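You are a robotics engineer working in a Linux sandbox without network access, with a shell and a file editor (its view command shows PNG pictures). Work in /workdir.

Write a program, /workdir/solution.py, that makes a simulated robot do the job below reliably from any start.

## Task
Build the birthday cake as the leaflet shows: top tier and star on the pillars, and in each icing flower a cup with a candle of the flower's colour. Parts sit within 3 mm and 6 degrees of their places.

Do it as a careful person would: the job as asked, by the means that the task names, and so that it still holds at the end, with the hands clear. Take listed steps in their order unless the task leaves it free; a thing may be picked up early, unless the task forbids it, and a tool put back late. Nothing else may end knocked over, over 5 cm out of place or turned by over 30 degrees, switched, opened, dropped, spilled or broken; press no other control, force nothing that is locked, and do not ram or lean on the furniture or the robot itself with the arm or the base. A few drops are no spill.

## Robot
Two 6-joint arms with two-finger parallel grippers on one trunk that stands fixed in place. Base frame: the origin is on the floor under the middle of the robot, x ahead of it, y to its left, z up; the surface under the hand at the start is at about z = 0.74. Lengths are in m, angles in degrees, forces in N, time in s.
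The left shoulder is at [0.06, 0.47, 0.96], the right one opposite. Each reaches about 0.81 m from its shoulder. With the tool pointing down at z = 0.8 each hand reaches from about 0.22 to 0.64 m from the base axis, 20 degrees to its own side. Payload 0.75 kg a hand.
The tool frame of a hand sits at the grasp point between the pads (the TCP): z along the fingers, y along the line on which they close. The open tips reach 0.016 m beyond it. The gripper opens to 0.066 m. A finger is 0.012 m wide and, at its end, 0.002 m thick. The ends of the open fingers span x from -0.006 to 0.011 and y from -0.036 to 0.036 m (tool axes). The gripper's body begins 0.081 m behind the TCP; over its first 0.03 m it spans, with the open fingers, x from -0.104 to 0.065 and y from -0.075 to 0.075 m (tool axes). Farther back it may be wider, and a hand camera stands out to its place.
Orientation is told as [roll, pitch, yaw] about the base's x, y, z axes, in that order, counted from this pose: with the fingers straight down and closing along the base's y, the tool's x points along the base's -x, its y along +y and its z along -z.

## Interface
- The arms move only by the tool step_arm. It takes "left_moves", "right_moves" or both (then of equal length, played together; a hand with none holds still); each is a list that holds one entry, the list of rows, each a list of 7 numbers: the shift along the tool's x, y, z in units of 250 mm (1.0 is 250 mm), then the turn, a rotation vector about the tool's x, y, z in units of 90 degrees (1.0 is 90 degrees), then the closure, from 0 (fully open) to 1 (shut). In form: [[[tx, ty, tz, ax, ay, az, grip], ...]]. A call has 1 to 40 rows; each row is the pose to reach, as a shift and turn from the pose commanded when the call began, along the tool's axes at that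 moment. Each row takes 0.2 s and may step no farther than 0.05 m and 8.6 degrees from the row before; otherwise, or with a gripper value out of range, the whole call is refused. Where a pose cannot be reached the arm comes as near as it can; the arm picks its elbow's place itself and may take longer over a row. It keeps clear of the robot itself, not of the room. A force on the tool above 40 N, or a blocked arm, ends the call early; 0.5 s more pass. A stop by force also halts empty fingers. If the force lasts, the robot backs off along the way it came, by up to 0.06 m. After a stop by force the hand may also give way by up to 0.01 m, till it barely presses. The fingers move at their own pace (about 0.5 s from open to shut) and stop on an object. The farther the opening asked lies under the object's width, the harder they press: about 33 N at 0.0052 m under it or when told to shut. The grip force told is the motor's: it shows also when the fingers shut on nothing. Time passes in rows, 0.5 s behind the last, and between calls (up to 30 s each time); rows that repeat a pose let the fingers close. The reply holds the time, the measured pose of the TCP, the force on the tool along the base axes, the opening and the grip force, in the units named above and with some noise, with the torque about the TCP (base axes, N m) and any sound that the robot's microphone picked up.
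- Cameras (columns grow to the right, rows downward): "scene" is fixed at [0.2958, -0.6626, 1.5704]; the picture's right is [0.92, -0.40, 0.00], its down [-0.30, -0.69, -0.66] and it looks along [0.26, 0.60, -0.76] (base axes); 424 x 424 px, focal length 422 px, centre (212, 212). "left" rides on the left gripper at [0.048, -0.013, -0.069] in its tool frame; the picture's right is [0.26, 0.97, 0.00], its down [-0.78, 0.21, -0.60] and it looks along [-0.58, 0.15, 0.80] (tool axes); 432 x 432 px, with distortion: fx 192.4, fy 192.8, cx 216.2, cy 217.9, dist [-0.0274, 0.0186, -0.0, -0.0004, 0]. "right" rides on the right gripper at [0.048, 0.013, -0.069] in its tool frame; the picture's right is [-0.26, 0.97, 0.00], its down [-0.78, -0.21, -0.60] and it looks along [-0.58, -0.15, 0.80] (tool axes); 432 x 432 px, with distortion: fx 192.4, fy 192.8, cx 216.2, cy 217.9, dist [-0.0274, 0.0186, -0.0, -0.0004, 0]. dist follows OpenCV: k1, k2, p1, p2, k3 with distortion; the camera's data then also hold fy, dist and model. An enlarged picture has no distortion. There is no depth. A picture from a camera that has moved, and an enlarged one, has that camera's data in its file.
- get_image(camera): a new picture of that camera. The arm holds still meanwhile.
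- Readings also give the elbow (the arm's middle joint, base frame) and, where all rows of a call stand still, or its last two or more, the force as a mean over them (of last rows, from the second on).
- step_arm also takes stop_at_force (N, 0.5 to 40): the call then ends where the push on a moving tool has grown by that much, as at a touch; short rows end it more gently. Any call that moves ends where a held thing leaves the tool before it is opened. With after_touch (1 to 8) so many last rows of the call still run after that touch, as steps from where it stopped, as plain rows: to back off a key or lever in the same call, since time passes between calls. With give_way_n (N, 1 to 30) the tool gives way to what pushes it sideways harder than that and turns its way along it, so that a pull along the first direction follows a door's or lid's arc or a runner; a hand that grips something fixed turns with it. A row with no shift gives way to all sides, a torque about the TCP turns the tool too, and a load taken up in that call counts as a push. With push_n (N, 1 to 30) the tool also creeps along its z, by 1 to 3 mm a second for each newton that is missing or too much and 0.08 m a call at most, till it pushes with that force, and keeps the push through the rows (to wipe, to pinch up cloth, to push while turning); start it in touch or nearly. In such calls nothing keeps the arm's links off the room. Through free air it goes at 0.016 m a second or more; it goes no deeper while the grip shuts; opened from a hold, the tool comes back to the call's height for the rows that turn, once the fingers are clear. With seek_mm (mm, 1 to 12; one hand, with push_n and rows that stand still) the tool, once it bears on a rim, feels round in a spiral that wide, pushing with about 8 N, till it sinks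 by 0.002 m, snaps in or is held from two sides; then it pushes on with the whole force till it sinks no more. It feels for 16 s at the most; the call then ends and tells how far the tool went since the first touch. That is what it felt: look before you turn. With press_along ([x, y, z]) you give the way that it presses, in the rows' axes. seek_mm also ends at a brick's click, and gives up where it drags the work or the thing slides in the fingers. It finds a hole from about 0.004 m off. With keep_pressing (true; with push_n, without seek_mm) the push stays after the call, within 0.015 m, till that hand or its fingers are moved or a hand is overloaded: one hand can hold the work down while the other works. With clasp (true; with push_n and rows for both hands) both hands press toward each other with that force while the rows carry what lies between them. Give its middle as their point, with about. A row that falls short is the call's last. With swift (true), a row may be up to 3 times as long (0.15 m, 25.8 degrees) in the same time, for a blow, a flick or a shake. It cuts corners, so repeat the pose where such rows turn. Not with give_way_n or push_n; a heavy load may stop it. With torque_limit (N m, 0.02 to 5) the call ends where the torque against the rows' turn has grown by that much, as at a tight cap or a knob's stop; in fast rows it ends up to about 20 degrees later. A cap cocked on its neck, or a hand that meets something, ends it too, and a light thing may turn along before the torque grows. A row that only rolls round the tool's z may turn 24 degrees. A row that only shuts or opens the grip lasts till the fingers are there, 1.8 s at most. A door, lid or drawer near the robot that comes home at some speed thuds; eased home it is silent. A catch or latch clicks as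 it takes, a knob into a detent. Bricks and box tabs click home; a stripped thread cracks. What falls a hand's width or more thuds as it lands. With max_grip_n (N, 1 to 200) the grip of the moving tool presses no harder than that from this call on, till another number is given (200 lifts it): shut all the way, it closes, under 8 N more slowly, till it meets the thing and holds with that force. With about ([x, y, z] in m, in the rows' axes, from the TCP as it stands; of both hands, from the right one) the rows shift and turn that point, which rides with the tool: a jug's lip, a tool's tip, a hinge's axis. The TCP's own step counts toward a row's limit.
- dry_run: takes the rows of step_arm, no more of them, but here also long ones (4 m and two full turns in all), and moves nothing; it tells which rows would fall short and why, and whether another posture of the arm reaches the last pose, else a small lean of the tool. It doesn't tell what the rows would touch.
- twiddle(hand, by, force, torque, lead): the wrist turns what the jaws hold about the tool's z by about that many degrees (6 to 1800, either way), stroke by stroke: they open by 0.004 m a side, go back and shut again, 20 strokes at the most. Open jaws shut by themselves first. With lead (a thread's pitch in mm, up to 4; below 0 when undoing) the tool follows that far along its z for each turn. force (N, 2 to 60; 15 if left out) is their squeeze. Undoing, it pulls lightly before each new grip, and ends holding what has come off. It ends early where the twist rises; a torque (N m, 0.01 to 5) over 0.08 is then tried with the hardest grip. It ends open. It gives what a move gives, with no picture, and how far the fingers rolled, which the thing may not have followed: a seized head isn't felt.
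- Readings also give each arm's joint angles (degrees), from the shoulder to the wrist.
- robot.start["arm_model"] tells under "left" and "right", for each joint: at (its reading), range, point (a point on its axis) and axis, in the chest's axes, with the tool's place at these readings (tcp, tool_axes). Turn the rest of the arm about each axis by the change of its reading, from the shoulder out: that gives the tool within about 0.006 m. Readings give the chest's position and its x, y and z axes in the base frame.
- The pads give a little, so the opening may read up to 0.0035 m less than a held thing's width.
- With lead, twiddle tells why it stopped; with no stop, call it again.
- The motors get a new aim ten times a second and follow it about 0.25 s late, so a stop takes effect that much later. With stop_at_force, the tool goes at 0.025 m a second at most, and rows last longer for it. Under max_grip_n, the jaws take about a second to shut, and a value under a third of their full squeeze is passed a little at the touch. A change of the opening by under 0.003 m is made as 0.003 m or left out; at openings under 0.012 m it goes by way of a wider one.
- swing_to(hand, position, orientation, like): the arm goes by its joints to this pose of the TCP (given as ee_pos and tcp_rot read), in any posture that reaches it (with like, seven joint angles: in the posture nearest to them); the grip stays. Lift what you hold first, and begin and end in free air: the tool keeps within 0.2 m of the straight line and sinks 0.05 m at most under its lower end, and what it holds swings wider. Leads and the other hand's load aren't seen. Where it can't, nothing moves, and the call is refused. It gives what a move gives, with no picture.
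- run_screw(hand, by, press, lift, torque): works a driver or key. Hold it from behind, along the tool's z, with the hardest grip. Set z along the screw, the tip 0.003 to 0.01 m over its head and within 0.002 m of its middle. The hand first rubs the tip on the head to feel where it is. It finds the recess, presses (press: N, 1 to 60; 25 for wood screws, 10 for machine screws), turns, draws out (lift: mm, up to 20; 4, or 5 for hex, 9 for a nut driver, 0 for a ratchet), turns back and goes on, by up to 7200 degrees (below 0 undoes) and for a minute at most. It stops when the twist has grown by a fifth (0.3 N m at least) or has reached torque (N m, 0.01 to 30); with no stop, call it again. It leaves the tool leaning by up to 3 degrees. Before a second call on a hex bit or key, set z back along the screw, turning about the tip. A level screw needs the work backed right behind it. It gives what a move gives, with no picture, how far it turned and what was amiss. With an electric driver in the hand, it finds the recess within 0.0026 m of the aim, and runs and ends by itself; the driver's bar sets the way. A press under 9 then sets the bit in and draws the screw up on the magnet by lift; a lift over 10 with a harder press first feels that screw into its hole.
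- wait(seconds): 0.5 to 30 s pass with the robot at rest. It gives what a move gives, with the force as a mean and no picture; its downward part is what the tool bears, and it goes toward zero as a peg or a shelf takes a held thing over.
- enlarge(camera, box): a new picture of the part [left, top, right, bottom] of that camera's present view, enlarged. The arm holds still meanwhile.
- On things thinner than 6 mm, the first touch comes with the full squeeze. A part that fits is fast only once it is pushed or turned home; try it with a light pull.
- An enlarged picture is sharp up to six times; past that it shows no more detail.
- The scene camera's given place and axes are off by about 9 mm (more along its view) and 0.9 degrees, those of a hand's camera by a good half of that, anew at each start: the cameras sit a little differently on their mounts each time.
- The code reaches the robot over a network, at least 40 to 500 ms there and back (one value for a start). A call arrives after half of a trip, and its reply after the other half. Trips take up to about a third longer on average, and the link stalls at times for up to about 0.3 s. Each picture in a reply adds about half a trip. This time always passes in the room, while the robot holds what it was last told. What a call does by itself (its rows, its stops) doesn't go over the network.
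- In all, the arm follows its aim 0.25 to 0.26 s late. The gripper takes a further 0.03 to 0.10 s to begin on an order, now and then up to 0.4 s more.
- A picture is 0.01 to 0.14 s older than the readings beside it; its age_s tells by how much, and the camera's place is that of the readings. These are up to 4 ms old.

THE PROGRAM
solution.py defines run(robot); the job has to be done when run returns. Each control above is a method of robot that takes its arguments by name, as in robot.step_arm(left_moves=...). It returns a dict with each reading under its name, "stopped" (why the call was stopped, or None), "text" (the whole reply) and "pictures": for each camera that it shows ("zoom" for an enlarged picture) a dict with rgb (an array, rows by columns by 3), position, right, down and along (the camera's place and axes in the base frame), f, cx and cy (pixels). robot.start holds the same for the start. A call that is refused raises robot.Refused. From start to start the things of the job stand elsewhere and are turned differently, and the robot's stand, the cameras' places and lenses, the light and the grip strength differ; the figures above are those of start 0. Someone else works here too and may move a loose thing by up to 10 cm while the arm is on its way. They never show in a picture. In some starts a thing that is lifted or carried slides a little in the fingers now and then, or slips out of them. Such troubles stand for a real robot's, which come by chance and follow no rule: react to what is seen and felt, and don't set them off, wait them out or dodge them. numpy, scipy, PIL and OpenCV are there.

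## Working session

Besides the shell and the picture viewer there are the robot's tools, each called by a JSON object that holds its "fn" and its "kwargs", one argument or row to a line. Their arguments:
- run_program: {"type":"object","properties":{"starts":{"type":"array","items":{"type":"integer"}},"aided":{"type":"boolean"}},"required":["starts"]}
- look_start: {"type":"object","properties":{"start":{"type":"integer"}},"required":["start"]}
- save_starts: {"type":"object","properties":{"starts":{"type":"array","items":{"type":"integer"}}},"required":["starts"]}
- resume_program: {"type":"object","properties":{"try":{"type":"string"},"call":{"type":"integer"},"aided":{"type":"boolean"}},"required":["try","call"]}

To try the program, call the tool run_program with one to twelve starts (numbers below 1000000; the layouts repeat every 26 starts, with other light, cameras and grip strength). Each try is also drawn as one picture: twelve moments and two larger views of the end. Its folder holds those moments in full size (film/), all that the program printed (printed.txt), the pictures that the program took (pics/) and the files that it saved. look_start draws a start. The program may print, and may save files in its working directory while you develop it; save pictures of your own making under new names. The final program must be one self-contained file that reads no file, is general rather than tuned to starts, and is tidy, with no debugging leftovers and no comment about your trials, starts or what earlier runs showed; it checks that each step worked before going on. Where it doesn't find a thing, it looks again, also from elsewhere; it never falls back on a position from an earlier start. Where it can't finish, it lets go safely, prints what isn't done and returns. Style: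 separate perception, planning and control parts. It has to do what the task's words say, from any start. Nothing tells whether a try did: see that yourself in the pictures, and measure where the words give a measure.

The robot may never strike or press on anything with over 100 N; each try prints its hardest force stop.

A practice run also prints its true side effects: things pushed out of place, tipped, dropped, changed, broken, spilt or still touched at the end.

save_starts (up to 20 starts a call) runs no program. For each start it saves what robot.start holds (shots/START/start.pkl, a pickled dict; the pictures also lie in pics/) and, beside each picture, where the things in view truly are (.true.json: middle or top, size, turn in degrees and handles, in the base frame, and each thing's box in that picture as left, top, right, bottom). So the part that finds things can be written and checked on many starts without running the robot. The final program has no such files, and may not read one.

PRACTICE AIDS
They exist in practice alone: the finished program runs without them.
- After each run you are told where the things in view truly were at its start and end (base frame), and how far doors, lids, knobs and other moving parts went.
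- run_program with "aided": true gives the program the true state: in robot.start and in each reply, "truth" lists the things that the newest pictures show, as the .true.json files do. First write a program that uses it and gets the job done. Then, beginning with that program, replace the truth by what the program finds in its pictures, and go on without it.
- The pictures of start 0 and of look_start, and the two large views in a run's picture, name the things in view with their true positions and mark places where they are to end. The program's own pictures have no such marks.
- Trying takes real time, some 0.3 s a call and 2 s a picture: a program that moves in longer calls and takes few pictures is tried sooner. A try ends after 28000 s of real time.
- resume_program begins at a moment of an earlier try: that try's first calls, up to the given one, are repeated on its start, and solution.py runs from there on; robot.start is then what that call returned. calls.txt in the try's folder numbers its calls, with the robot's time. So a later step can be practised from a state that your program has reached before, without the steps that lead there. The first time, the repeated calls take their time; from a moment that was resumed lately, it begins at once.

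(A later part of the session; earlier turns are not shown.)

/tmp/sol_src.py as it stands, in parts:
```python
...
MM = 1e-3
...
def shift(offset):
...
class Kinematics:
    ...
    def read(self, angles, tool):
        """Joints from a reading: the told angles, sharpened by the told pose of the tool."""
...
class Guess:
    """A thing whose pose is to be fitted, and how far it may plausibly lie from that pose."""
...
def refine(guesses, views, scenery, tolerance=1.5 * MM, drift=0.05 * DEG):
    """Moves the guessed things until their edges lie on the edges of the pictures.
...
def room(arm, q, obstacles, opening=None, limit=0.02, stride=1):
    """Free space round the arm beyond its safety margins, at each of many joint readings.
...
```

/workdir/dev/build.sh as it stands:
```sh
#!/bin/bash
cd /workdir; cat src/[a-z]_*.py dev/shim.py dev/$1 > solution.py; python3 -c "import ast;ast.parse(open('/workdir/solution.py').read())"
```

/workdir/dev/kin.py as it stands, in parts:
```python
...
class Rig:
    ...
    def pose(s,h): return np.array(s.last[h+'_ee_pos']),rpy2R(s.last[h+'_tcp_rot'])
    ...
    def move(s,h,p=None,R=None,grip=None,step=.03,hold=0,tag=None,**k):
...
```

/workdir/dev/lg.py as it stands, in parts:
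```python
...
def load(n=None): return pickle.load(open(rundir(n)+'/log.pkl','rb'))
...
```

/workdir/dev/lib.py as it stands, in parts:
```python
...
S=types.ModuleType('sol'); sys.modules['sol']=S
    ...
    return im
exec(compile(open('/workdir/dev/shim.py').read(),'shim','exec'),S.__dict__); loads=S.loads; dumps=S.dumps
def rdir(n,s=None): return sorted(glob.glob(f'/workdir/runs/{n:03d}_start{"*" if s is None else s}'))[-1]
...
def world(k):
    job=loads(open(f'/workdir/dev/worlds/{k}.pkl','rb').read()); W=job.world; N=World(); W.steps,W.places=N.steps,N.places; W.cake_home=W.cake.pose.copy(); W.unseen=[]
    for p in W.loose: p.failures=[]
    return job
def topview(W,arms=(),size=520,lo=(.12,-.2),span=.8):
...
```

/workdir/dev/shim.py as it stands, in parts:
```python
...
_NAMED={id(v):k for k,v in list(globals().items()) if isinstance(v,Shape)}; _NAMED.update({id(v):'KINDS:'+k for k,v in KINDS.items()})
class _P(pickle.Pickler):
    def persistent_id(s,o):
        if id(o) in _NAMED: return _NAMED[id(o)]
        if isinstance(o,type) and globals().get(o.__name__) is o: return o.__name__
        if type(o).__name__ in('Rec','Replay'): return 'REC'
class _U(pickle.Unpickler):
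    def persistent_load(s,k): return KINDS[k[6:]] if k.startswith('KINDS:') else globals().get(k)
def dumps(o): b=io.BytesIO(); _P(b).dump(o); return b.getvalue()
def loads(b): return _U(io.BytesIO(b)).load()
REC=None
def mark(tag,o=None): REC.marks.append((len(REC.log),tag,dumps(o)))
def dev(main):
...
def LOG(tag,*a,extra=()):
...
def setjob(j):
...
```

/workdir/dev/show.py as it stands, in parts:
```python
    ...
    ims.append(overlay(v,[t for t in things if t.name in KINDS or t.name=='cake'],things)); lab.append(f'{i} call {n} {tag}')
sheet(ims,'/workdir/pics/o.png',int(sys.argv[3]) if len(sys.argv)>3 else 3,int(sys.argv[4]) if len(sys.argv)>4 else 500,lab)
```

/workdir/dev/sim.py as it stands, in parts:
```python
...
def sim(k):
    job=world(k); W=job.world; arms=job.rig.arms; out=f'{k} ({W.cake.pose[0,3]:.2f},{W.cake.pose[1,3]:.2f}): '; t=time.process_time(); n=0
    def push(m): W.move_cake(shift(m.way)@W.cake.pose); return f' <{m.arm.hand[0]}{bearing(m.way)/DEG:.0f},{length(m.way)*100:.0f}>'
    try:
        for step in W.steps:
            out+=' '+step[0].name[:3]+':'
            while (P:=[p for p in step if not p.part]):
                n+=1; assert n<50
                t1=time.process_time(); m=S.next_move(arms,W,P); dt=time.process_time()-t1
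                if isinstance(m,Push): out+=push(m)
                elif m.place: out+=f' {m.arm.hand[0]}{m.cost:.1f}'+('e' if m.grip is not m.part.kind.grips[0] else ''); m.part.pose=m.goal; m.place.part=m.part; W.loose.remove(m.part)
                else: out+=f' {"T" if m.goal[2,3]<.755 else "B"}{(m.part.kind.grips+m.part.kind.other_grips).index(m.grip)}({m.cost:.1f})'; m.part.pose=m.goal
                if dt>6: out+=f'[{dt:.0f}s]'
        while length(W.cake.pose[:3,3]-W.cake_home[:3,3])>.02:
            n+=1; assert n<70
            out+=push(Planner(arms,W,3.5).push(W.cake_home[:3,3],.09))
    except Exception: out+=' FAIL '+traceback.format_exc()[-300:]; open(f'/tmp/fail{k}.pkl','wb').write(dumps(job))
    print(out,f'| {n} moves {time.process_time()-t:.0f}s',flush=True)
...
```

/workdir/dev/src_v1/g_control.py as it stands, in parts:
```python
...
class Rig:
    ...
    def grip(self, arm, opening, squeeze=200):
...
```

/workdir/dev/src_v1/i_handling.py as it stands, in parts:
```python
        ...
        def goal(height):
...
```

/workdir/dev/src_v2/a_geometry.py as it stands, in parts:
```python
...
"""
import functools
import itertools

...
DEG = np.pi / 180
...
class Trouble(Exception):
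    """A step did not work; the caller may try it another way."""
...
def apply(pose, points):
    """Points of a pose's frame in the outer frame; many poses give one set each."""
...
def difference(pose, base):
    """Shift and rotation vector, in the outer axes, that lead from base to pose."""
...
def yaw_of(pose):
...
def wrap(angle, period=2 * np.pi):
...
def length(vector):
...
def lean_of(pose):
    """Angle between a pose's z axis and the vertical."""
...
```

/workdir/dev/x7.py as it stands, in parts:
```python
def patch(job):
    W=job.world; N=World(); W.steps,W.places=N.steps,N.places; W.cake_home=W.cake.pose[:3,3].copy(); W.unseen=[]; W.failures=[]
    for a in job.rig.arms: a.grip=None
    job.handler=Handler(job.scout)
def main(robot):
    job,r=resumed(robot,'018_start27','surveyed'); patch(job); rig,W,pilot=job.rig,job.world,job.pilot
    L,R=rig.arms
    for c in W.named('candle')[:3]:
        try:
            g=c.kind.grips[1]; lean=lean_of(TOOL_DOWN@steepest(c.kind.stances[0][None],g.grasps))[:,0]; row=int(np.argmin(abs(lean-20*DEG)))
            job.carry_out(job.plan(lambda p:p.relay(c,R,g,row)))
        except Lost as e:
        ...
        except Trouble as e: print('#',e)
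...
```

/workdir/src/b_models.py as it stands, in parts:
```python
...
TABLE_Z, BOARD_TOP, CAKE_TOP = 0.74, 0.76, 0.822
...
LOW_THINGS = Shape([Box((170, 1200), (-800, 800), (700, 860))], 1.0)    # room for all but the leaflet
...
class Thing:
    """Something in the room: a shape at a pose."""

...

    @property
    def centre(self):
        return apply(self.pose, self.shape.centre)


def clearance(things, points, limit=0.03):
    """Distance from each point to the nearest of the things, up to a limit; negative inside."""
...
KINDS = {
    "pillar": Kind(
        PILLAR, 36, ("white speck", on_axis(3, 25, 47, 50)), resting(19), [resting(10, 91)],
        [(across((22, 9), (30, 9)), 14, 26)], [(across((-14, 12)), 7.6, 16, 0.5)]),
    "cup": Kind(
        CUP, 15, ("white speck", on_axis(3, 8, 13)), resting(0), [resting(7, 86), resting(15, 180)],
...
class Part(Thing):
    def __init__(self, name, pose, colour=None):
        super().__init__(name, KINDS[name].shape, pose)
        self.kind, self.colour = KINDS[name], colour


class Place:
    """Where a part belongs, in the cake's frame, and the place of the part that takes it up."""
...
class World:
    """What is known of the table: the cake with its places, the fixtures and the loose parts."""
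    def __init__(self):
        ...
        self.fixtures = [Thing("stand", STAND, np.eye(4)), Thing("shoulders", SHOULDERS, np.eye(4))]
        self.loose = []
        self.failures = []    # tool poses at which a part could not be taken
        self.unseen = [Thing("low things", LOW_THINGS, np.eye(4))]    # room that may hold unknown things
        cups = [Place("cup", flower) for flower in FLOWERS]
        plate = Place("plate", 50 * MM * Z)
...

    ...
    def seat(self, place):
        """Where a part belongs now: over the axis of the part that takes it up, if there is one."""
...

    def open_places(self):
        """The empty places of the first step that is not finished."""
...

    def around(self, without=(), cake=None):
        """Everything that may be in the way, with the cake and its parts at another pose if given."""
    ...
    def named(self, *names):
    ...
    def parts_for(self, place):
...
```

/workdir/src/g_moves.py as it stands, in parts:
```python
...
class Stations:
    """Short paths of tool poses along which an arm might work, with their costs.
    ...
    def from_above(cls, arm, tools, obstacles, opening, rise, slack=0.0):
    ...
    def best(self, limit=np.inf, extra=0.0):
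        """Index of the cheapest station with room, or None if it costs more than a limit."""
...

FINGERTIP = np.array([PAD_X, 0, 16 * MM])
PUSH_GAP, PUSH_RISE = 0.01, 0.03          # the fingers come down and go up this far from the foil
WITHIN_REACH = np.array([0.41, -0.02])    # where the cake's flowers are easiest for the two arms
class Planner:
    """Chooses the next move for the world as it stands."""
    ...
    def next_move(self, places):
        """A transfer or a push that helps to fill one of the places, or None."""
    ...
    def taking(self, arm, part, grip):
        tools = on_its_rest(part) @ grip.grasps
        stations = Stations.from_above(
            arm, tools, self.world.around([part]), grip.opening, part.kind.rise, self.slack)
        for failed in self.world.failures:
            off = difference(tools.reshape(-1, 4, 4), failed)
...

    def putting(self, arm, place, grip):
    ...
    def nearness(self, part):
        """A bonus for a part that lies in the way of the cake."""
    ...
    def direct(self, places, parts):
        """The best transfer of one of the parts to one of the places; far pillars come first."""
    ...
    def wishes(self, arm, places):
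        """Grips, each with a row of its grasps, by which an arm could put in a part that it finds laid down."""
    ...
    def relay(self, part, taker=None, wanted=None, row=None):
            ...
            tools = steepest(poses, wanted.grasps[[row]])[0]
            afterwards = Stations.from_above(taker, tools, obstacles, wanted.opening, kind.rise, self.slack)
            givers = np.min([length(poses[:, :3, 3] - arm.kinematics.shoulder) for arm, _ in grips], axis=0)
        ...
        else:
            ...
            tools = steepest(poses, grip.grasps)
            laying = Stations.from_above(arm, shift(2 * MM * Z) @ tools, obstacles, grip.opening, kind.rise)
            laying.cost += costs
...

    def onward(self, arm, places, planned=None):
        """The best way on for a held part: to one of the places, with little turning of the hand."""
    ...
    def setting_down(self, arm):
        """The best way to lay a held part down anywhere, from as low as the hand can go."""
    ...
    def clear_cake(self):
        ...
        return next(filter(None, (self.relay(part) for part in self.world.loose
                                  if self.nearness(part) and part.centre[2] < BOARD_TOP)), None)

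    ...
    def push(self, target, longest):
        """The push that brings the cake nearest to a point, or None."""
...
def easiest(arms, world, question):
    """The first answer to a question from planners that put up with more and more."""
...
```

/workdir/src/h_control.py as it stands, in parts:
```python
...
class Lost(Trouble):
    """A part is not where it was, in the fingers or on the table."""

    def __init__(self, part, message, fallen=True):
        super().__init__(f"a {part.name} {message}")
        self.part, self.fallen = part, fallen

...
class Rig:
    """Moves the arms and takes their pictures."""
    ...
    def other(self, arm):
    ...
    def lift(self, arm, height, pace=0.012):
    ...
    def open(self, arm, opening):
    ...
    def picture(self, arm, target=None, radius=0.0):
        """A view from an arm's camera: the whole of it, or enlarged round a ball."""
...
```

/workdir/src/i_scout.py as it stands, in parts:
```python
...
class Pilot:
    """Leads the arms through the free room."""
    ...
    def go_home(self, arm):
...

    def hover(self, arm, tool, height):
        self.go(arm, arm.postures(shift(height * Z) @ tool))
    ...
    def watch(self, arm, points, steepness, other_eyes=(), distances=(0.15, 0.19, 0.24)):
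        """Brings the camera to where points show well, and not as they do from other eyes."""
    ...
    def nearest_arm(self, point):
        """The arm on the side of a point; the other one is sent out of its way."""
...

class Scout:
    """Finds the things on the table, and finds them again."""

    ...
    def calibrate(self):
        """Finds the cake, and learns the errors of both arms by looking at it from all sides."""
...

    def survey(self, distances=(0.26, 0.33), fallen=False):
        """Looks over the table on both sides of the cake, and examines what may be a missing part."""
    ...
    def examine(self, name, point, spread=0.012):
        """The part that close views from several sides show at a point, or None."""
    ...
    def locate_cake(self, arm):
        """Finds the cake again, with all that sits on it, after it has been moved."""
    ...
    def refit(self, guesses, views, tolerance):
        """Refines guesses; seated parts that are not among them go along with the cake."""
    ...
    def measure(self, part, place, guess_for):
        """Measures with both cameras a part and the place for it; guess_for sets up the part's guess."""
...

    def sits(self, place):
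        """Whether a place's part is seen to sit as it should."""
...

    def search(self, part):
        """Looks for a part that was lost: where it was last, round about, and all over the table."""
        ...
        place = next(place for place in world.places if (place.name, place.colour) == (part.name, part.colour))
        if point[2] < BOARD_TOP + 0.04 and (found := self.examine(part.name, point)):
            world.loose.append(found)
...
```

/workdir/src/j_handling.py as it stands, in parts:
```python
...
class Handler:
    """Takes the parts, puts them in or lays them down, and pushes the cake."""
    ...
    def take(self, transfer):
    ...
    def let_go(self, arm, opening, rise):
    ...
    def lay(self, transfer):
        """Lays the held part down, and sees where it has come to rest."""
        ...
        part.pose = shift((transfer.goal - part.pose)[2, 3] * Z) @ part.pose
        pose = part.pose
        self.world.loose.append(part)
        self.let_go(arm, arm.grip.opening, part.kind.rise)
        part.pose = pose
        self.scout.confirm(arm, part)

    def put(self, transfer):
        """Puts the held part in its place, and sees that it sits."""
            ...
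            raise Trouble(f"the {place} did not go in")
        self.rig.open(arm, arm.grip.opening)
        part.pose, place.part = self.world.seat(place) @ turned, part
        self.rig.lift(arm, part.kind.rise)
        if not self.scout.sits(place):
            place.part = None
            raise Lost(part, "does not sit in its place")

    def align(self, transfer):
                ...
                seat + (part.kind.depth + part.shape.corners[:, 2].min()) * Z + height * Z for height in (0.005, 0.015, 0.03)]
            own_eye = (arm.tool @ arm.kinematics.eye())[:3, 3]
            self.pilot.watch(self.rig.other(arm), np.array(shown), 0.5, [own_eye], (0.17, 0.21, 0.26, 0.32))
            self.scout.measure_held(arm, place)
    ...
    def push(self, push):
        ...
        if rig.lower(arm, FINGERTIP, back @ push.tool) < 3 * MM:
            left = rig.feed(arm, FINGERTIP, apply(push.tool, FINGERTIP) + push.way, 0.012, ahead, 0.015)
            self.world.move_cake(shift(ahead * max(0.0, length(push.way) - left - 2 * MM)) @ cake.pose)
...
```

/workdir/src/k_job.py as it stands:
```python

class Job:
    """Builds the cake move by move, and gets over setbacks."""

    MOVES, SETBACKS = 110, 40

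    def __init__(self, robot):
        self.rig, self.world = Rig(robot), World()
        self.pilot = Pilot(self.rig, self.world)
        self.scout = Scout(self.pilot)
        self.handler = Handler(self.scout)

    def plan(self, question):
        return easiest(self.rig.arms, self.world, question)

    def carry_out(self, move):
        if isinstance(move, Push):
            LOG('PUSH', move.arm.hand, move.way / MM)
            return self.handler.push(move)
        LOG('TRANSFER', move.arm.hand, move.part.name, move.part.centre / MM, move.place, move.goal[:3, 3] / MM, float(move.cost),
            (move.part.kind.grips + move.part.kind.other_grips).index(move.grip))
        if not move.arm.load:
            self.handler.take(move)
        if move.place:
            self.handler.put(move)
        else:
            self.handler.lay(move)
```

```bash
cd /workdir/dev; python3 - <<'E'
import re
s=open('lib.py').read()
s=s.replace("W.cake_home=W.cake.pose.copy(); W.unseen=[]\n    for p in W.loose: p.failures=[]\n","W.cake_home=W.cake.pose[:3,3].copy(); W.unseen=[]; W.failures=[]\n    for a in job.rig.arms: a.grip=None\n")
open('lib.py','w').write(s)
s=open('sim.py').read()
s=s.replace("m=S.next_move(arms,W,P)","m=easiest(arms,W,lambda p:p.next_move(P))").replace("W.cake_home[:3,3]","W.cake_home").replace("push(Planner(arms,W,3.5).push(W.cake_home,.09))","push(easiest(arms,W,lambda p:p.push(W.cake_home,.09)))")
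open('sim.py','w').write(s)
s=open('../src/g_moves.py').read()
s=s.replace("""        stations = Stations.from_above(
            arm, tools, self.world.around([part]), grip.opening, part.kind.rise, self.slack)
        for failed""","""        stations = Stations.from_above(
            arm, GRAZE @ tools, self.world.around([part]), grip.opening, part.kind.rise, self.slack)
        for failed""")
s=s.replace("afterwards = Stations.from_above(taker, tools, obstacles,","afterwards = Stations.from_above(taker, GRAZE @ tools, obstacles,")
s=s.replace("shift(2 * MM * Z) @ tools, obstacles, grip.opening, kind.rise)","GRAZE @ GRAZE @ tools, obstacles, grip.opening, kind.rise)")
s=s.replace("FINGERTIP = np.array","GRAZE = shift(2 * MM * Z)                 # the fingertips may graze the surface that a part rests on\nFINGERTIP = np.array")
open('../src/g_moves.py','w').write(s)
E
OMP_NUM_THREADS=1 timeout 570 python3 sim.py
```

```text
0 (0.54,-0.06):  pil: r0.3 r0.3 r0.3 r0.3 cup: l0.2 l0.4 B0(0.5) r0.3 <r130,6> <r140,5> B1(0.8) l0.5 B3(1.9) l0.6 <l-130,6> <r140,2> T3(3.2) r1.4 pla: r0.2 tie: r0.3 sta: r0.2 can: l0.2 l0.2 can: l0.2 l2.1e can: l0.2 l1.6e <r-20,9> <r-20,5> | 29 moves 19s
1 (0.51,0.03):  pil: r0.3 r0.3 r0.3 r0.3 cup: l1.0 l0.5 l1.2 T1(0.8) r0.4 T2(0.8) r0.6 <l-140,6> <l-150,5> <r120,2> l2.1 pla: r0.2 tie: r0.3 sta: r0.2 can: l0.2 l0.2 can: l0.2 T1(4.9) r1.2e can: l0.2 l0.2 <l20,9> <r50,2> | 27 moves 21s
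2 (0.39,-0.10):  pil: r0.3 r0.3 r0.3 r0.3 cup: l1.4 l2.0 B2(0.8) l0.4 B0(0.8) r0.6 B2(1.2) r0.9 <r80,6> <r60,2> B2(1.4) l1.2 pla: r0.1 tie: r0.3 sta: r0.2 can: l0.2 T1(1.8) r1.3e can: l0.2 l0.3 can: l0.2 l0.2 <l-100,8> | 27 moves 18s
3 (0.43,-0.01):  pil: r0.3 r0.3 r0.3 r0.3 cup: l0.2 l0.6 l1.9 T1(1.4) r0.4 <l-150,3> l1.2 B0(0.4) l1.2 pla: r0.2 tie: r0.3 sta: r0.2 can: l0.2 T1(4.2) r1.2e can: l0.2 l0.3 can: l0.2 l0.2 <r30,3> | 24 moves 23s
4 (0.58,-0.21):  pil: r0.3 r0.3 r0.3 r0.3 cup: r0.3 r0.7 B0(0.5) r0.4 <r120,6> l1.1 <r140,6> <r130,6> <r140,1> <r160,1> B0(0.5) l1.0 T2(0.9) r0.9 pla: r0.2 tie: r0.3 sta: r0.8e can: l0.2 T1(1.4) r0.9e can: l0.2 T1(1.5) r1.1e can: l0.2 l0.2 <r-50,9> <r-50,9> | 31 moves 16s
5 (0.39,0.02):  pil: r0.3 r0.3 l0.4 r0.3 cup: l0.7 l1.5 B2(0.9) l0.7 T2(0.9) r0.5 <l-60,5> B1(0.9) r0.5 l2.4 pla: r0.2 tie: r0.3 sta: r0.2 can: l0.2 l0.2 can: l0.2 T1(1.6) r1.1e can: l0.2 l0.2 <r120,5> | 25 moves 25s
6 (0.41,-0.11):  pil: r0.3 r0.3 r0.3 r0.3 cup: l0.6 l1.6 B1(1.1) r0.6 B0(0.6) r0.4 B2(0.9) r0.7 <r90,6> <r90,3> B3(2.8) l0.6 pla: r0.1 tie: r0.3 sta: r0.2 can: l0.2 l0.2 can: l0.2 T1(1.9) r1.4e can: l0.2 T1(2.0) r1.2e <r-50,7> <l-130,6> | 29 moves 21s
8 (0.52,-0.07):  pil: r0.3 r0.3 r0.3 r0.3 cup: l0.7 l0.2 l1.4 T0(0.4) r0.4 T0(0.4) r0.4 <r130,6> <r150,6> <l-140,3> l2.3 pla: r0.2 tie: r0.3 sta: r0.6 can: l0.2 l0.3 can: l0.2 l0.2 can: l0.2 T1(3.1) r1.2e <r-30,9> <r-20,4> | 27 moves 16s
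9 (0.59,-0.04):  pil: r0.4 r0.3 r0.3 r0.3 cup: l0.3 l1.2 T1(0.7) r0.4 <r120,6> <r130,1> B0(0.6) l0.8 T2(0.8) r0.9 B1(0.8) l2.9 pla: r0.2 tie: r0.3 sta: r3.8e can: l0.2 B1(2.1) l4.0e can: l0.2 l0.2 can: l0.2 T1(1.7) r1.3e <l-50,7> | 28 moves 23s
7 (0.57,-0.05):  pil: r0.3 r0.3 r0.3 r0.3 cup: l0.3 l0.7 B1(0.9) r0.3 <r120,6> l1.4 <r130,3> T2(0.8) B0(0.2) l1.5 T2(2.4) B0(0.2) T0(0.3) B0(0.2) T0(0.3) B0(0.2) T0(0.3) B0(0.2) T0(0.3) B0(0.2) T0(0.3) B0(0.2) T0(0.3) B0(0.2) T0(0.3) B0(0.2) T0(0.3) B0(0.2) T0(0.3) B0(0.2) T0(0.3) B0(0.2) T0(0.3) B0(0.2) T0(0.3) B0(0.2) T0(0.3) B0(0.2) T0(0.3) B0(0.2) T0(0.3) B0(0.2) T0(0.3) B0(0.2) T0(0.3) FAIL Traceback (most recent call last):
  File "/workdir/dev/sim.py", line 10, in sim
    n+=1; assert n<50
                 ^^^^
AssertionError
 | 50 moves 57s
10 (0.38,-0.06):  pil: r0.3 r0.3 r0.3 r0.4 cup: l0.5 l1.3 B0(0.4) r0.4 B2(0.9) l0.6 B0(0.7) r0.8 <r50,5> B0(1.1) r1.1 pla: r0.2 tie: r0.3 sta: r0.2 can: l0.2 l0.2 can: l0.2 l0.2 can: l0.2 T1(2.1) r1.1e <l-130,5> | 26 moves 21s
11 (0.43,-0.11):  pil: r0.3 r0.3 r0.3 r0.4 cup: l1.1 l1.5 l2.1 B2(1.1) r0.5 B1(1.1) r0.8 <r100,6> <r110,4> B0(0.7) r1.3 pla: r0.2 tie: r0.3 sta: r0.2 can: l0.2 l0.2 can: l0.2 l0.2 can: l0.2 T1(4.2)[6s] r1.2e <l-80,9> | 26 moves 21s
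12 (0.56,-0.00):  pil: r0.3 r0.3 r0.3 r0.3 cup: T0(0.9) l0.4 T0(1.1) l0.4 B1(1.6) r0.3 T0(0.5) r0.6 <l-120,6> <r130,6> B0(0.6) l0.6 <l-140,6> <r140,5> B2(1.0) l1.3 pla: r0.2 tie: r0.3 sta: r0.2 can: l0.2 T1(1.7) r1.3e can: l0.2 l0.3 can: l0.2 l0.2 <l0,9> <r10,6> | 32 moves 20s
13 (0.48,-0.04):  pil: r0.3 r0.3 r0.3 r0.3 cup: l0.2 T0(0.3) l0.4 B0(0.7) l0.4 T2(1.4) r0.5 B0(0.7) r0.5 <r150,6> <l-150,2> l3.3 pla: r0.2 tie: r0.3 sta: r0.2 can: l0.2 T1(2.8) r1.7e can: l0.2 l0.2 can: l0.2 l0.2 <r-20,7> | 27 moves 21s
14 (0.41,-0.14):  pil: r0.3 r0.3 r0.3 r0.3 cup: l0.7 l1.1 B0(0.7) r0.3 B2(0.8) r0.4 B2(0.9) r0.5 <r90,6> <r90,5> <r130,1> B0(0.6) l0.8 pla: r0.2 tie: r0.3 sta: r0.2 can: l0.2 l0.2 can: l0.2 l1.3e can: l0.2 l3.7e <r-50,9> <l-130,7> | 28 moves 24s
```

```bash
cd /workdir/dev; cat > t23.py <<'E'
from lib import *
job=loads(open('/tmp/fail7.pkl','rb').read()); W=job.world; arms=job.rig.arms
P=W.open_places(); print([(str(p),(W.cake.pose@p.local)[:3,3]) for p in P], W.cake.pose[:3,3])
for c in W.named('cup'):
    if c in W.loose: print(c.pose)
for lim,sl in ((2.2,0),(3.5,1.5e-3),(7,3.5e-3)):
    pl=Planner(arms,W,lim,sl)
    for a in arms:
        st=pl.putting(a,P[0],KINDS['cup'].grips[0]); i=st.best(lim); print(lim,a.hand,i and st.cost[i], [w[1] for w in pl.wishes(a,P)])
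    print(pl.direct(P,W.parts_for(P[0])), pl.push(WITHIN_REACH,.06))
cv2.imwrite('/workdir/pics/o.png',topview(W,lo=(.12,-.55),span=1.1,size=700)[...,::-1])
E
python3 t23.py
```

```text
[('cup', array([ 0.584, -0.005,  0.822]))] [0.524 0.022 0.822]
[[-0.583 -0.641 -0.499  0.37 ]
 [-0.275 -0.422  0.864 -0.08 ]
 [-0.764  0.641  0.07   0.747]
 [ 0.     0.     0.     1.   ]]
2.2 left None []
2.2 right None []
None None
3.5 left None []
3.5 right 1.087021081360192 [np.int64(98)]
<sol.Transfer object at 0x7f262fd28c20> None
7 left None []
7 right 1.087021081360192 [np.int64(98)]
<sol.Transfer object at 0x7f262fd09810> None
```

View /workdir/pics/o.png

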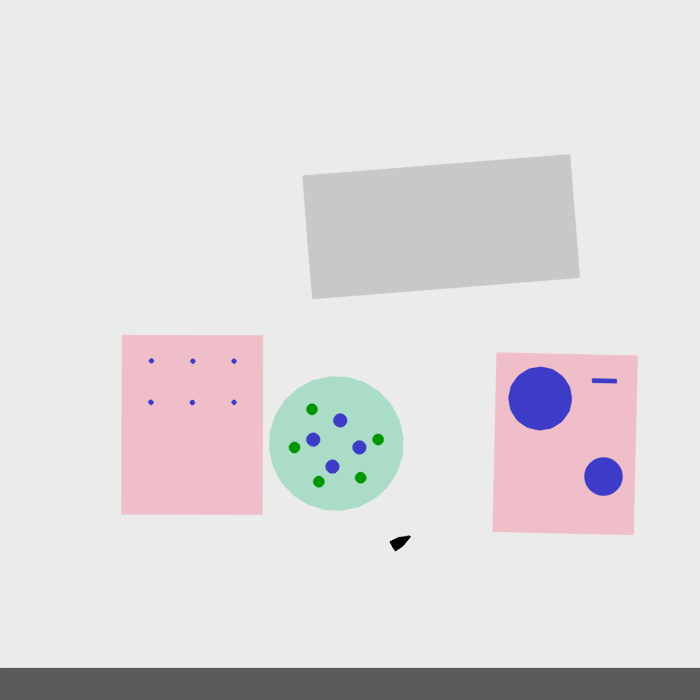

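```bash
cd /workdir; python3 - <<'E'
def sub(f,a,b,n=1):
    s=open(f).read(); assert s.count(a)>=1,(f,a); open(f,'w').write(s.replace(a,b) if n==0 else s.replace(a,b,n))
sub('src/b_models.py',"        self.kind, self.colour = KINDS[name], colour\n\n\nclass Place","        self.kind, self.colour, self.was_laid = KINDS[name], colour, False\n\n\nclass Place")
sub('src/b_models.py',"""        self.loose = []
        self.failures = []    # tool poses at which a part could not be taken
        self.unseen = [Thing("low things", LOW_THINGS, np.eye(4))]    # room that may hold unknown things
""","""        self.loose, self.lost = [], []
        self.failures = []    # tool poses at which a part could not be taken
        self.unseen = []      # room that may hold unknown things
""")
sub('src/g_moves.py',"if self.nearness(part) and part.centre[2] < BOARD_TOP)), None)","if self.nearness(part) and part.centre[2] < BOARD_TOP and not part.was_laid)), None)")
sub('src/h_control.py',"""    def __init__(self, part, message, fallen=True):
        super().__init__(f"a {part.name} {message}")
        self.part, self.fallen = part, fallen""","""    def __init__(self, part, message):
        super().__init__(f"a {part.name} {message}")
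        self.part = part""")
sub('src/a_geometry.py',"import functools\n","import contextlib\nimport functools\n")
sub('src/i_scout.py',"""    def hover(self, arm, tool, height):""","""    @contextlib.contextmanager
    def keeping_high(self):
        \"\"\"Keeps the hands above all that may lie on the table unseen.\"\"\"
        low_things = Thing("low things", LOW_THINGS, np.eye(4))
        for arm in self.rig.arms:
            if room(arm, arm.q, [low_things]) < 0:
                self.go_home(arm)
        self.world.unseen.append(low_things)
        try:
            yield
        finally:
            self.world.unseen.remove(low_things)

    def hover(self, arm, tool, height):""")
sub('src/j_handling.py',"""        pose = part.pose
        self.world.loose.append(part)
        self.let_go(arm, arm.grip.opening, part.kind.rise)
        part.pose = pose
""","""        part.was_laid, arm.load = True, None
        self.world.loose.append(part)
        self.let_go(arm, arm.grip.opening, part.kind.rise)
""")
sub('src/j_handling.py',"""        self.rig.open(arm, arm.grip.opening)
        part.pose, place.part = self.world.seat(place) @ turned, part
        self.rig.lift(arm, part.kind.rise)
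        if not self.scout.sits(place):
            place.part = None
            raise Lost(part, "does not sit in its place")
""","""        part.pose, place.part = self.world.seat(place) @ turned, part
        self.let_go(arm, arm.grip.opening, part.kind.rise)
        self.scout.check_seat(place)
""")
sub('src/j_handling.py',"push.way, 0.012, ahead, 0.015)","push.way, 0.01, ahead, 0.02)")
s=open('src/i_scout.py').read()
a=s.index("    def sits(self, place):"); b=s.index("    def search(self, part):")
s=s[:a]+'''    def check_seat(self, place):
        """Sees that a place's part sits as it should; if not, it counts as loose or lost."""
        part, expected = place.part, place.part.pose
        for look in range(3):
            part.pose = expected
            if look:
                self.surround(apply(expected, part.kind.middle))
            guess = self.measure(part, place, lambda views: Guess(part, 2, 3))
            if guess.score > 0.45 and self.world.is_seated(place):
                return
        place.part = None
        if guess.score < 0.6:
            raise Lost(part, "is not seen in its place")
        self.world.loose.append(part)
        raise Trouble(f"the {place} does not sit right")

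    def surround(self, point):
        """Brings both cameras to look at a point from new sides."""
        eyes = [arm.eye for arm in self.rig.arms]
        for arm in self.rig.arms:
            self.pilot.watch(arm, point[None], 0.6, eyes[-2:])
            eyes.append(arm.eye)

    def inspect(self):
        """Looks over the finished cake, and sees that the star and the candles are still in place."""
        world, views = self.world, []
        for _ in range(2):
            self.surround(world.cake.pose[:3, 3] + 0.06 * Z)
            views += [self.rig.picture(arm, world.cake.pose[:3, 3] + 0.05 * Z, 0.1) for arm in self.rig.arms]
        self.refit([Guess(world.cake, (2, 2, 0.3), (0.05, 0.05, 2), pivot=world.cake.pose[:3, 3])], views, 2 * MM)
        for place in world.places:
            guess = Guess(Part(place.name, place.part.pose), 2, 3)
            refine([guess], views, world.around([place.part]), 2 * MM)
            LOG('inspect', place, guess, difference(guess.thing.pose, world.seat(place))[:3] / MM, float(lean_of(guess.thing.pose) / DEG))
            if place.name in ("star", "candle") and guess.score < 0.4:
                self.check_seat(place)
        LOG('inspected', *views)

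'''+s[b:]
s=s.replace("""        if point[2] < BOARD_TOP + 0.04 and (found := self.examine(part.name, point)):""","""        if point[2] < BOARD_TOP + 0.04 and (found := self.examine(part.name, point)):""")
open('src/i_scout.py','w').write(s)
sub('src/h_control.py',"""    @property
    def aim(self):""","""    @property
    def eye(self):
        return apply(self.tool, self.kinematics.eye()[:3, 3])

    @property
    def aim(self):""")
sub('src/j_handling.py',"""            own_eye = (arm.tool @ arm.kinematics.eye())[:3, 3]
            self.pilot.watch(self.rig.other(arm), np.array(shown), 0.5, [own_eye],""","""            self.pilot.watch(self.rig.other(arm), np.array(shown), 0.5, [arm.eye],""")
sub('src/b_models.py',"""    def open_places(self):""","""    def is_seated(self, place):
        \"\"\"Whether a place's part lies within what the task allows, with a margin.\"\"\"
        pose, symmetry = place.part.pose, place.kind.symmetry
        off = difference(pose, self.seat(place))[:3]
        twisted = wrap(yaw_of(pose) - yaw_of(self.cake.pose), 2 * np.pi / symmetry) if symmetry else 0.0
        LOG('sits', off / MM, float(lean_of(pose) / DEG), float(twisted / DEG))
        return length(off) < 2.5 * MM and max(lean_of(pose), abs(twisted)) < 5.5 * DEG

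    def open_places(self):""")
open('src/k_job.py','w').write('''

class Job:
    """Builds the cake move by move, and gets over setbacks."""

    STEPS, SETBACKS = 160, 45

    def __init__(self, robot):
        self.rig, self.world = Rig(robot), World()
        self.pilot = Pilot(self.rig, self.world)
        self.scout = Scout(self.pilot)
        self.handler = Handler(self.scout)
        self.setbacks, self.tries_with_load, self.surveys = 0, 0, 0
        self.cake_in_doubt, self.inspected = False, False

    def build(self):
        for _ in range(self.STEPS):
            try:
                if self.setbacks > self.SETBACKS or not self.advance():
                    return
            except Trouble as trouble:
                self.note(trouble)

    def note(self, trouble):
        print(f"Setback: {trouble}.")
        LOG('SETBACK', str(trouble))
        self.setbacks += 1
        self.cake_in_doubt |= isinstance(trouble, CakeMoved)
        if isinstance(trouble, Lost):
            self.world.loose = [part for part in self.world.loose if part is not trouble.part]
            self.world.lost.append(trouble.part)

    def advance(self):
        """Does the next thing that is due; returns False if there is none."""
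        world, places = self.world, self.world.open_places()
        holder = next((arm for arm in self.rig.arms if arm.load), None)
        if world.cake_home is None:
            with self.pilot.keeping_high():
                self.scout.calibrate()
        elif self.cake_in_doubt:
            self.follow_cake(holder)
        elif holder:
            self.carry_out(self.way_on(holder, places))
        elif world.lost:
            with self.pilot.keeping_high():
                self.scout.search(world.lost.pop())
        elif places and not world.parts_for(places[0]):
            if self.surveys == len(SURVEY_DISTANCES):
                return False
            self.surveys += 1
            with self.pilot.keeping_high():
                self.scout.survey(SURVEY_DISTANCES[self.surveys - 1], fallen=self.surveys > 1)
            CHECKPOINT('surveyed')
        elif places:
            self.carry_out(self.plan(lambda planner: planner.next_move(places)))
        elif length(world.cake.pose[:3, 3] - world.cake_home) > 0.02:
            self.carry_out(self.plan(lambda planner: planner.push(world.cake_home, 0.09)))
        elif not self.inspected:
            self.scout.inspect()
            self.inspected = True
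        else:
            return False
        return True

    def plan(self, question):
        return easiest(self.rig.arms, self.world, question)

    def way_on(self, arm, places):
        """What to do with a part that is still in the hand: try its place again, or lay it down."""
        places = [place for place in places if (place.name, place.colour) == (arm.load.name, arm.load.colour)]
        self.tries_with_load += 1
        if self.tries_with_load < 3:
            with contextlib.suppress(Trouble):
                return self.plan(lambda planner: planner.onward(arm, places))
        return self.plan(lambda planner: planner.setting_down(arm))

    def carry_out(self, move):
        CHECKPOINT('move')
        if isinstance(move, Push):
            LOG('PUSH', move.arm.hand, move.way / MM)
            return self.handler.push(move)
        LOG('TRANSFER', move.arm.hand, move.part.name, move.part.centre / MM, move.place, move.goal[:3, 3] / MM, float(move.cost), (move.part.kind.grips + move.part.kind.other_grips).index(move.grip))
        if not move.arm.load:
            self.tries_with_load = 0
            self.handler.take(move)
        if move.place:
            self.handler.put(move)
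        else:
            self.handler.lay(move)

    def follow_cake(self, holder):
        """Finds a cake that someone else has moved; it may stay where they put it."""
        world, before = self.world, self.world.cake.pose[:3, 3].copy()
        self.cake_in_doubt = False
        if holder:
            self.pilot.go_home(holder)
        self.scout.locate_cake(self.rig.other(holder) if holder else self.pilot.nearest_arm(before))
        if length(world.cake.pose[:3, 3] - before) > 0.02:
            world.cake_home = world.cake.pose[:3, 3].copy()

    def finish(self):
        """Lays down what is still held, takes the hands clear, and tells what is not done."""
        for arm in self.rig.arms:
            with contextlib.suppress(Trouble):
                if arm.load:
                    self.handler.lay(self.plan(lambda planner: planner.setting_down(arm)))
            with contextlib.suppress(Trouble):
                self.pilot.go_home(arm)
        undone = [str(place) for place in self.world.places if not place.part]
        print(f"Not done: {', '.join(undone)}." if undone else "The cake is built.")


def run(robot):
    job = Job(robot)
    job.build()
    job.finish()
''')
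sub('src/i_scout.py','''class Scout:
    """Finds''','''SURVEY_DISTANCES = [(0.26, 0.33), (0.21, 0.26), (0.3, 0.38), (0.18, 0.22), (0.24, 0.3), (0.2, 0.34)]


class Scout:
    """Finds''')
sub('src/i_scout.py',"def survey(self, distances=(0.26, 0.33), fallen=False):","def survey(self, distances, fallen):")
s=open('dev/shim.py').read()
s+='''def CHECKPOINT(tag):
    if REC is not None: mark(tag,JOB); print(f'@{len(REC.log)}',end=' ')
'''
open('dev/shim.py','w').write(s)
open('dev/x8.py','w').write('''def main(robot):
    job=Job(robot); setjob(job); job.build(); job.finish()
    print('# setbacks',job.setbacks,'undone',[str(p) for p in job.world.places if not p.part])
run=dev(main)
''')
sub('dev/lib.py',"    for a in job.rig.arms: a.grip=None\n","    for a in job.rig.arms: a.grip=None\n    for p in W.loose: p.was_laid=False\n")
sub('dev/sim.py',"({m.cost:.1f})'; m.part.pose=m.goal","({m.cost:.1f})'; m.part.pose=m.goal; m.part.was_laid=True")
E
cd dev; OMP_NUM_THREADS=1 python3 sim.py 7 9; ./build.sh x8.py
```

```text
7 (0.57,-0.05):  pil: r0.3 r0.3 r0.3 r0.3 cup: l0.3 l0.7 B1(0.9) r0.3 <r120,6> l1.4 <r130,3> T2(0.8) l1.1 T2(2.4) r1.2 pla: r0.2 tie: r0.3 sta: r0.2 can: l0.2 l0.2 can: l0.2 T1(1.7) r1.3e can: l0.2 T1(1.6) r1.3e <l-60,9> | 27 moves 18s
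9 (0.59,-0.04):  pil: r0.4 r0.3 r0.3 r0.3 cup: l0.3 l1.2 T1(0.7) r0.4 <r120,6> <r130,1> B0(0.6) l0.8 T2(0.8) r0.9 B1(0.8) l2.9 pla: r0.2 tie: r0.3 sta: r3.8e can: l0.2 B1(2.1) l4.0e can: l0.2 l0.2 can: l0.2 T1(1.7) r1.3e <l-50,7> | 28 moves 24s
```

```bash
cd /workdir/dev; python3 - <<'E'
s=open('shim.py').read()
s=s.replace("        if id(o) in _NAMED: return _NAMED[id(o)]\n","        if id(o) in _NAMED: return _NAMED[id(o)]\n        if isinstance(o,np.ndarray) and o.shape==(432,432,3): return 'BLANK'\n")
s=s.replace("def persistent_load(s,k): return KINDS[k[6:]] if","def persistent_load(s,k): return np.zeros((432,432,3),np.uint8) if k=='BLANK' else KINDS[k[6:]] if")
open('shim.py','w').write(s)
E
./build.sh x8.py
```

```text
(no output)
```

{"fn": "run_program", "kwargs": {
  "starts": [55]
}}

```text
start 55: the program ran to its end; ended at 2121 s after 1483 calls; force stops 0; side effects: none; picture: runs/025_start55/film.png
truly, at the start (base frame, m): iced birthday cake middle [0.432, -0.003, 0.781], turned 112.0 degrees; spiked pillar middle [0.324, -0.275, 0.789], turned -79.0 degrees; spiked pillar middle [0.383, -0.264, 0.789], turned -79.0 degrees; spiked pillar middle [0.335, -0.329, 0.789], turned -79.0 degrees; spiked pillar middle [0.394, -0.318, 0.789], turned -79.0 degrees; separator plate middle [0.502, -0.272, 0.774], turned -79.0 degrees; small top tier middle [0.403, -0.395, 0.784], turned -79.0 degrees; candle cup middle [0.285, 0.338, 0.747], turned -138.0 degrees; pink striped candle middle [0.48, 0.365, 0.773], turned -90.0 degrees; candle cup middle [0.345, 0.3, 0.759], turned -90.0 degrees; blue striped candle middle [0.545, 0.3, 0.773], turned -90.0 degrees; candle cup middle [0.655, 0.241, 0.747], turned 118.0 degrees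; yellow striped candle middle [0.48, 0.235, 0.773], turned -90.0 degrees; candle cup middle [0.49, 0.165, 0.747], turned 116.0 degrees; pink striped candle middle [0.545, 0.235, 0.773], turned -90.0 degrees; candle cup middle [0.381, 0.469, 0.755], turned 31.0 degrees
truly, at the end (base frame, m): iced birthday cake middle [0.409, -0.015, 0.781], turned 112.0 degrees; spiked pillar middle [0.376, 0.0, 0.832], turned 30.0 degrees; spiked pillar middle [0.424, 0.019, 0.832], turned 37.0 degrees; candle cup middle [0.368, -0.067, 0.821], turned 67.0 degrees; pink striped candle middle [0.384, 0.046, 0.855], turned -88.0 degrees; candle cup middle [0.344, -0.006, 0.821], turned 128.0 degrees; blue striped candle middle [0.543, 0.302, 0.773], turned -85.0 degrees; candle cup middle [0.45, 0.037, 0.821], turned -142.0 degrees; yellow striped candle middle [0.479, 0.236, 0.773], turned -90.0 degrees; candle cup middle [0.434, -0.076, 0.821], turned 97.0 degrees; pink striped candle middle [0.434, -0.076, 0.855], turned 10.0 degrees; candle cup middle [0.474, -0.024, 0.821], turned 58.0 degrees; blue striped candle middle [0.539, 0.248, 0.763], turned -27.0 degrees; yellow striped candle middle [0.543, 0.367, 0.773], turned -89.0 degrees; pink pillar board middle [0.44, -0.325, 0.75], turned -79.0 degrees; pink candle board middle [0.443, 0.301, 0.75], turned -90.0 degrees
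# setbacks 46 undone ['blue candle', 'blue candle', 'yellow candle', 'yellow candle']

calls 1483 pics 327 sim 2121 real 1486 in calls 1221
```

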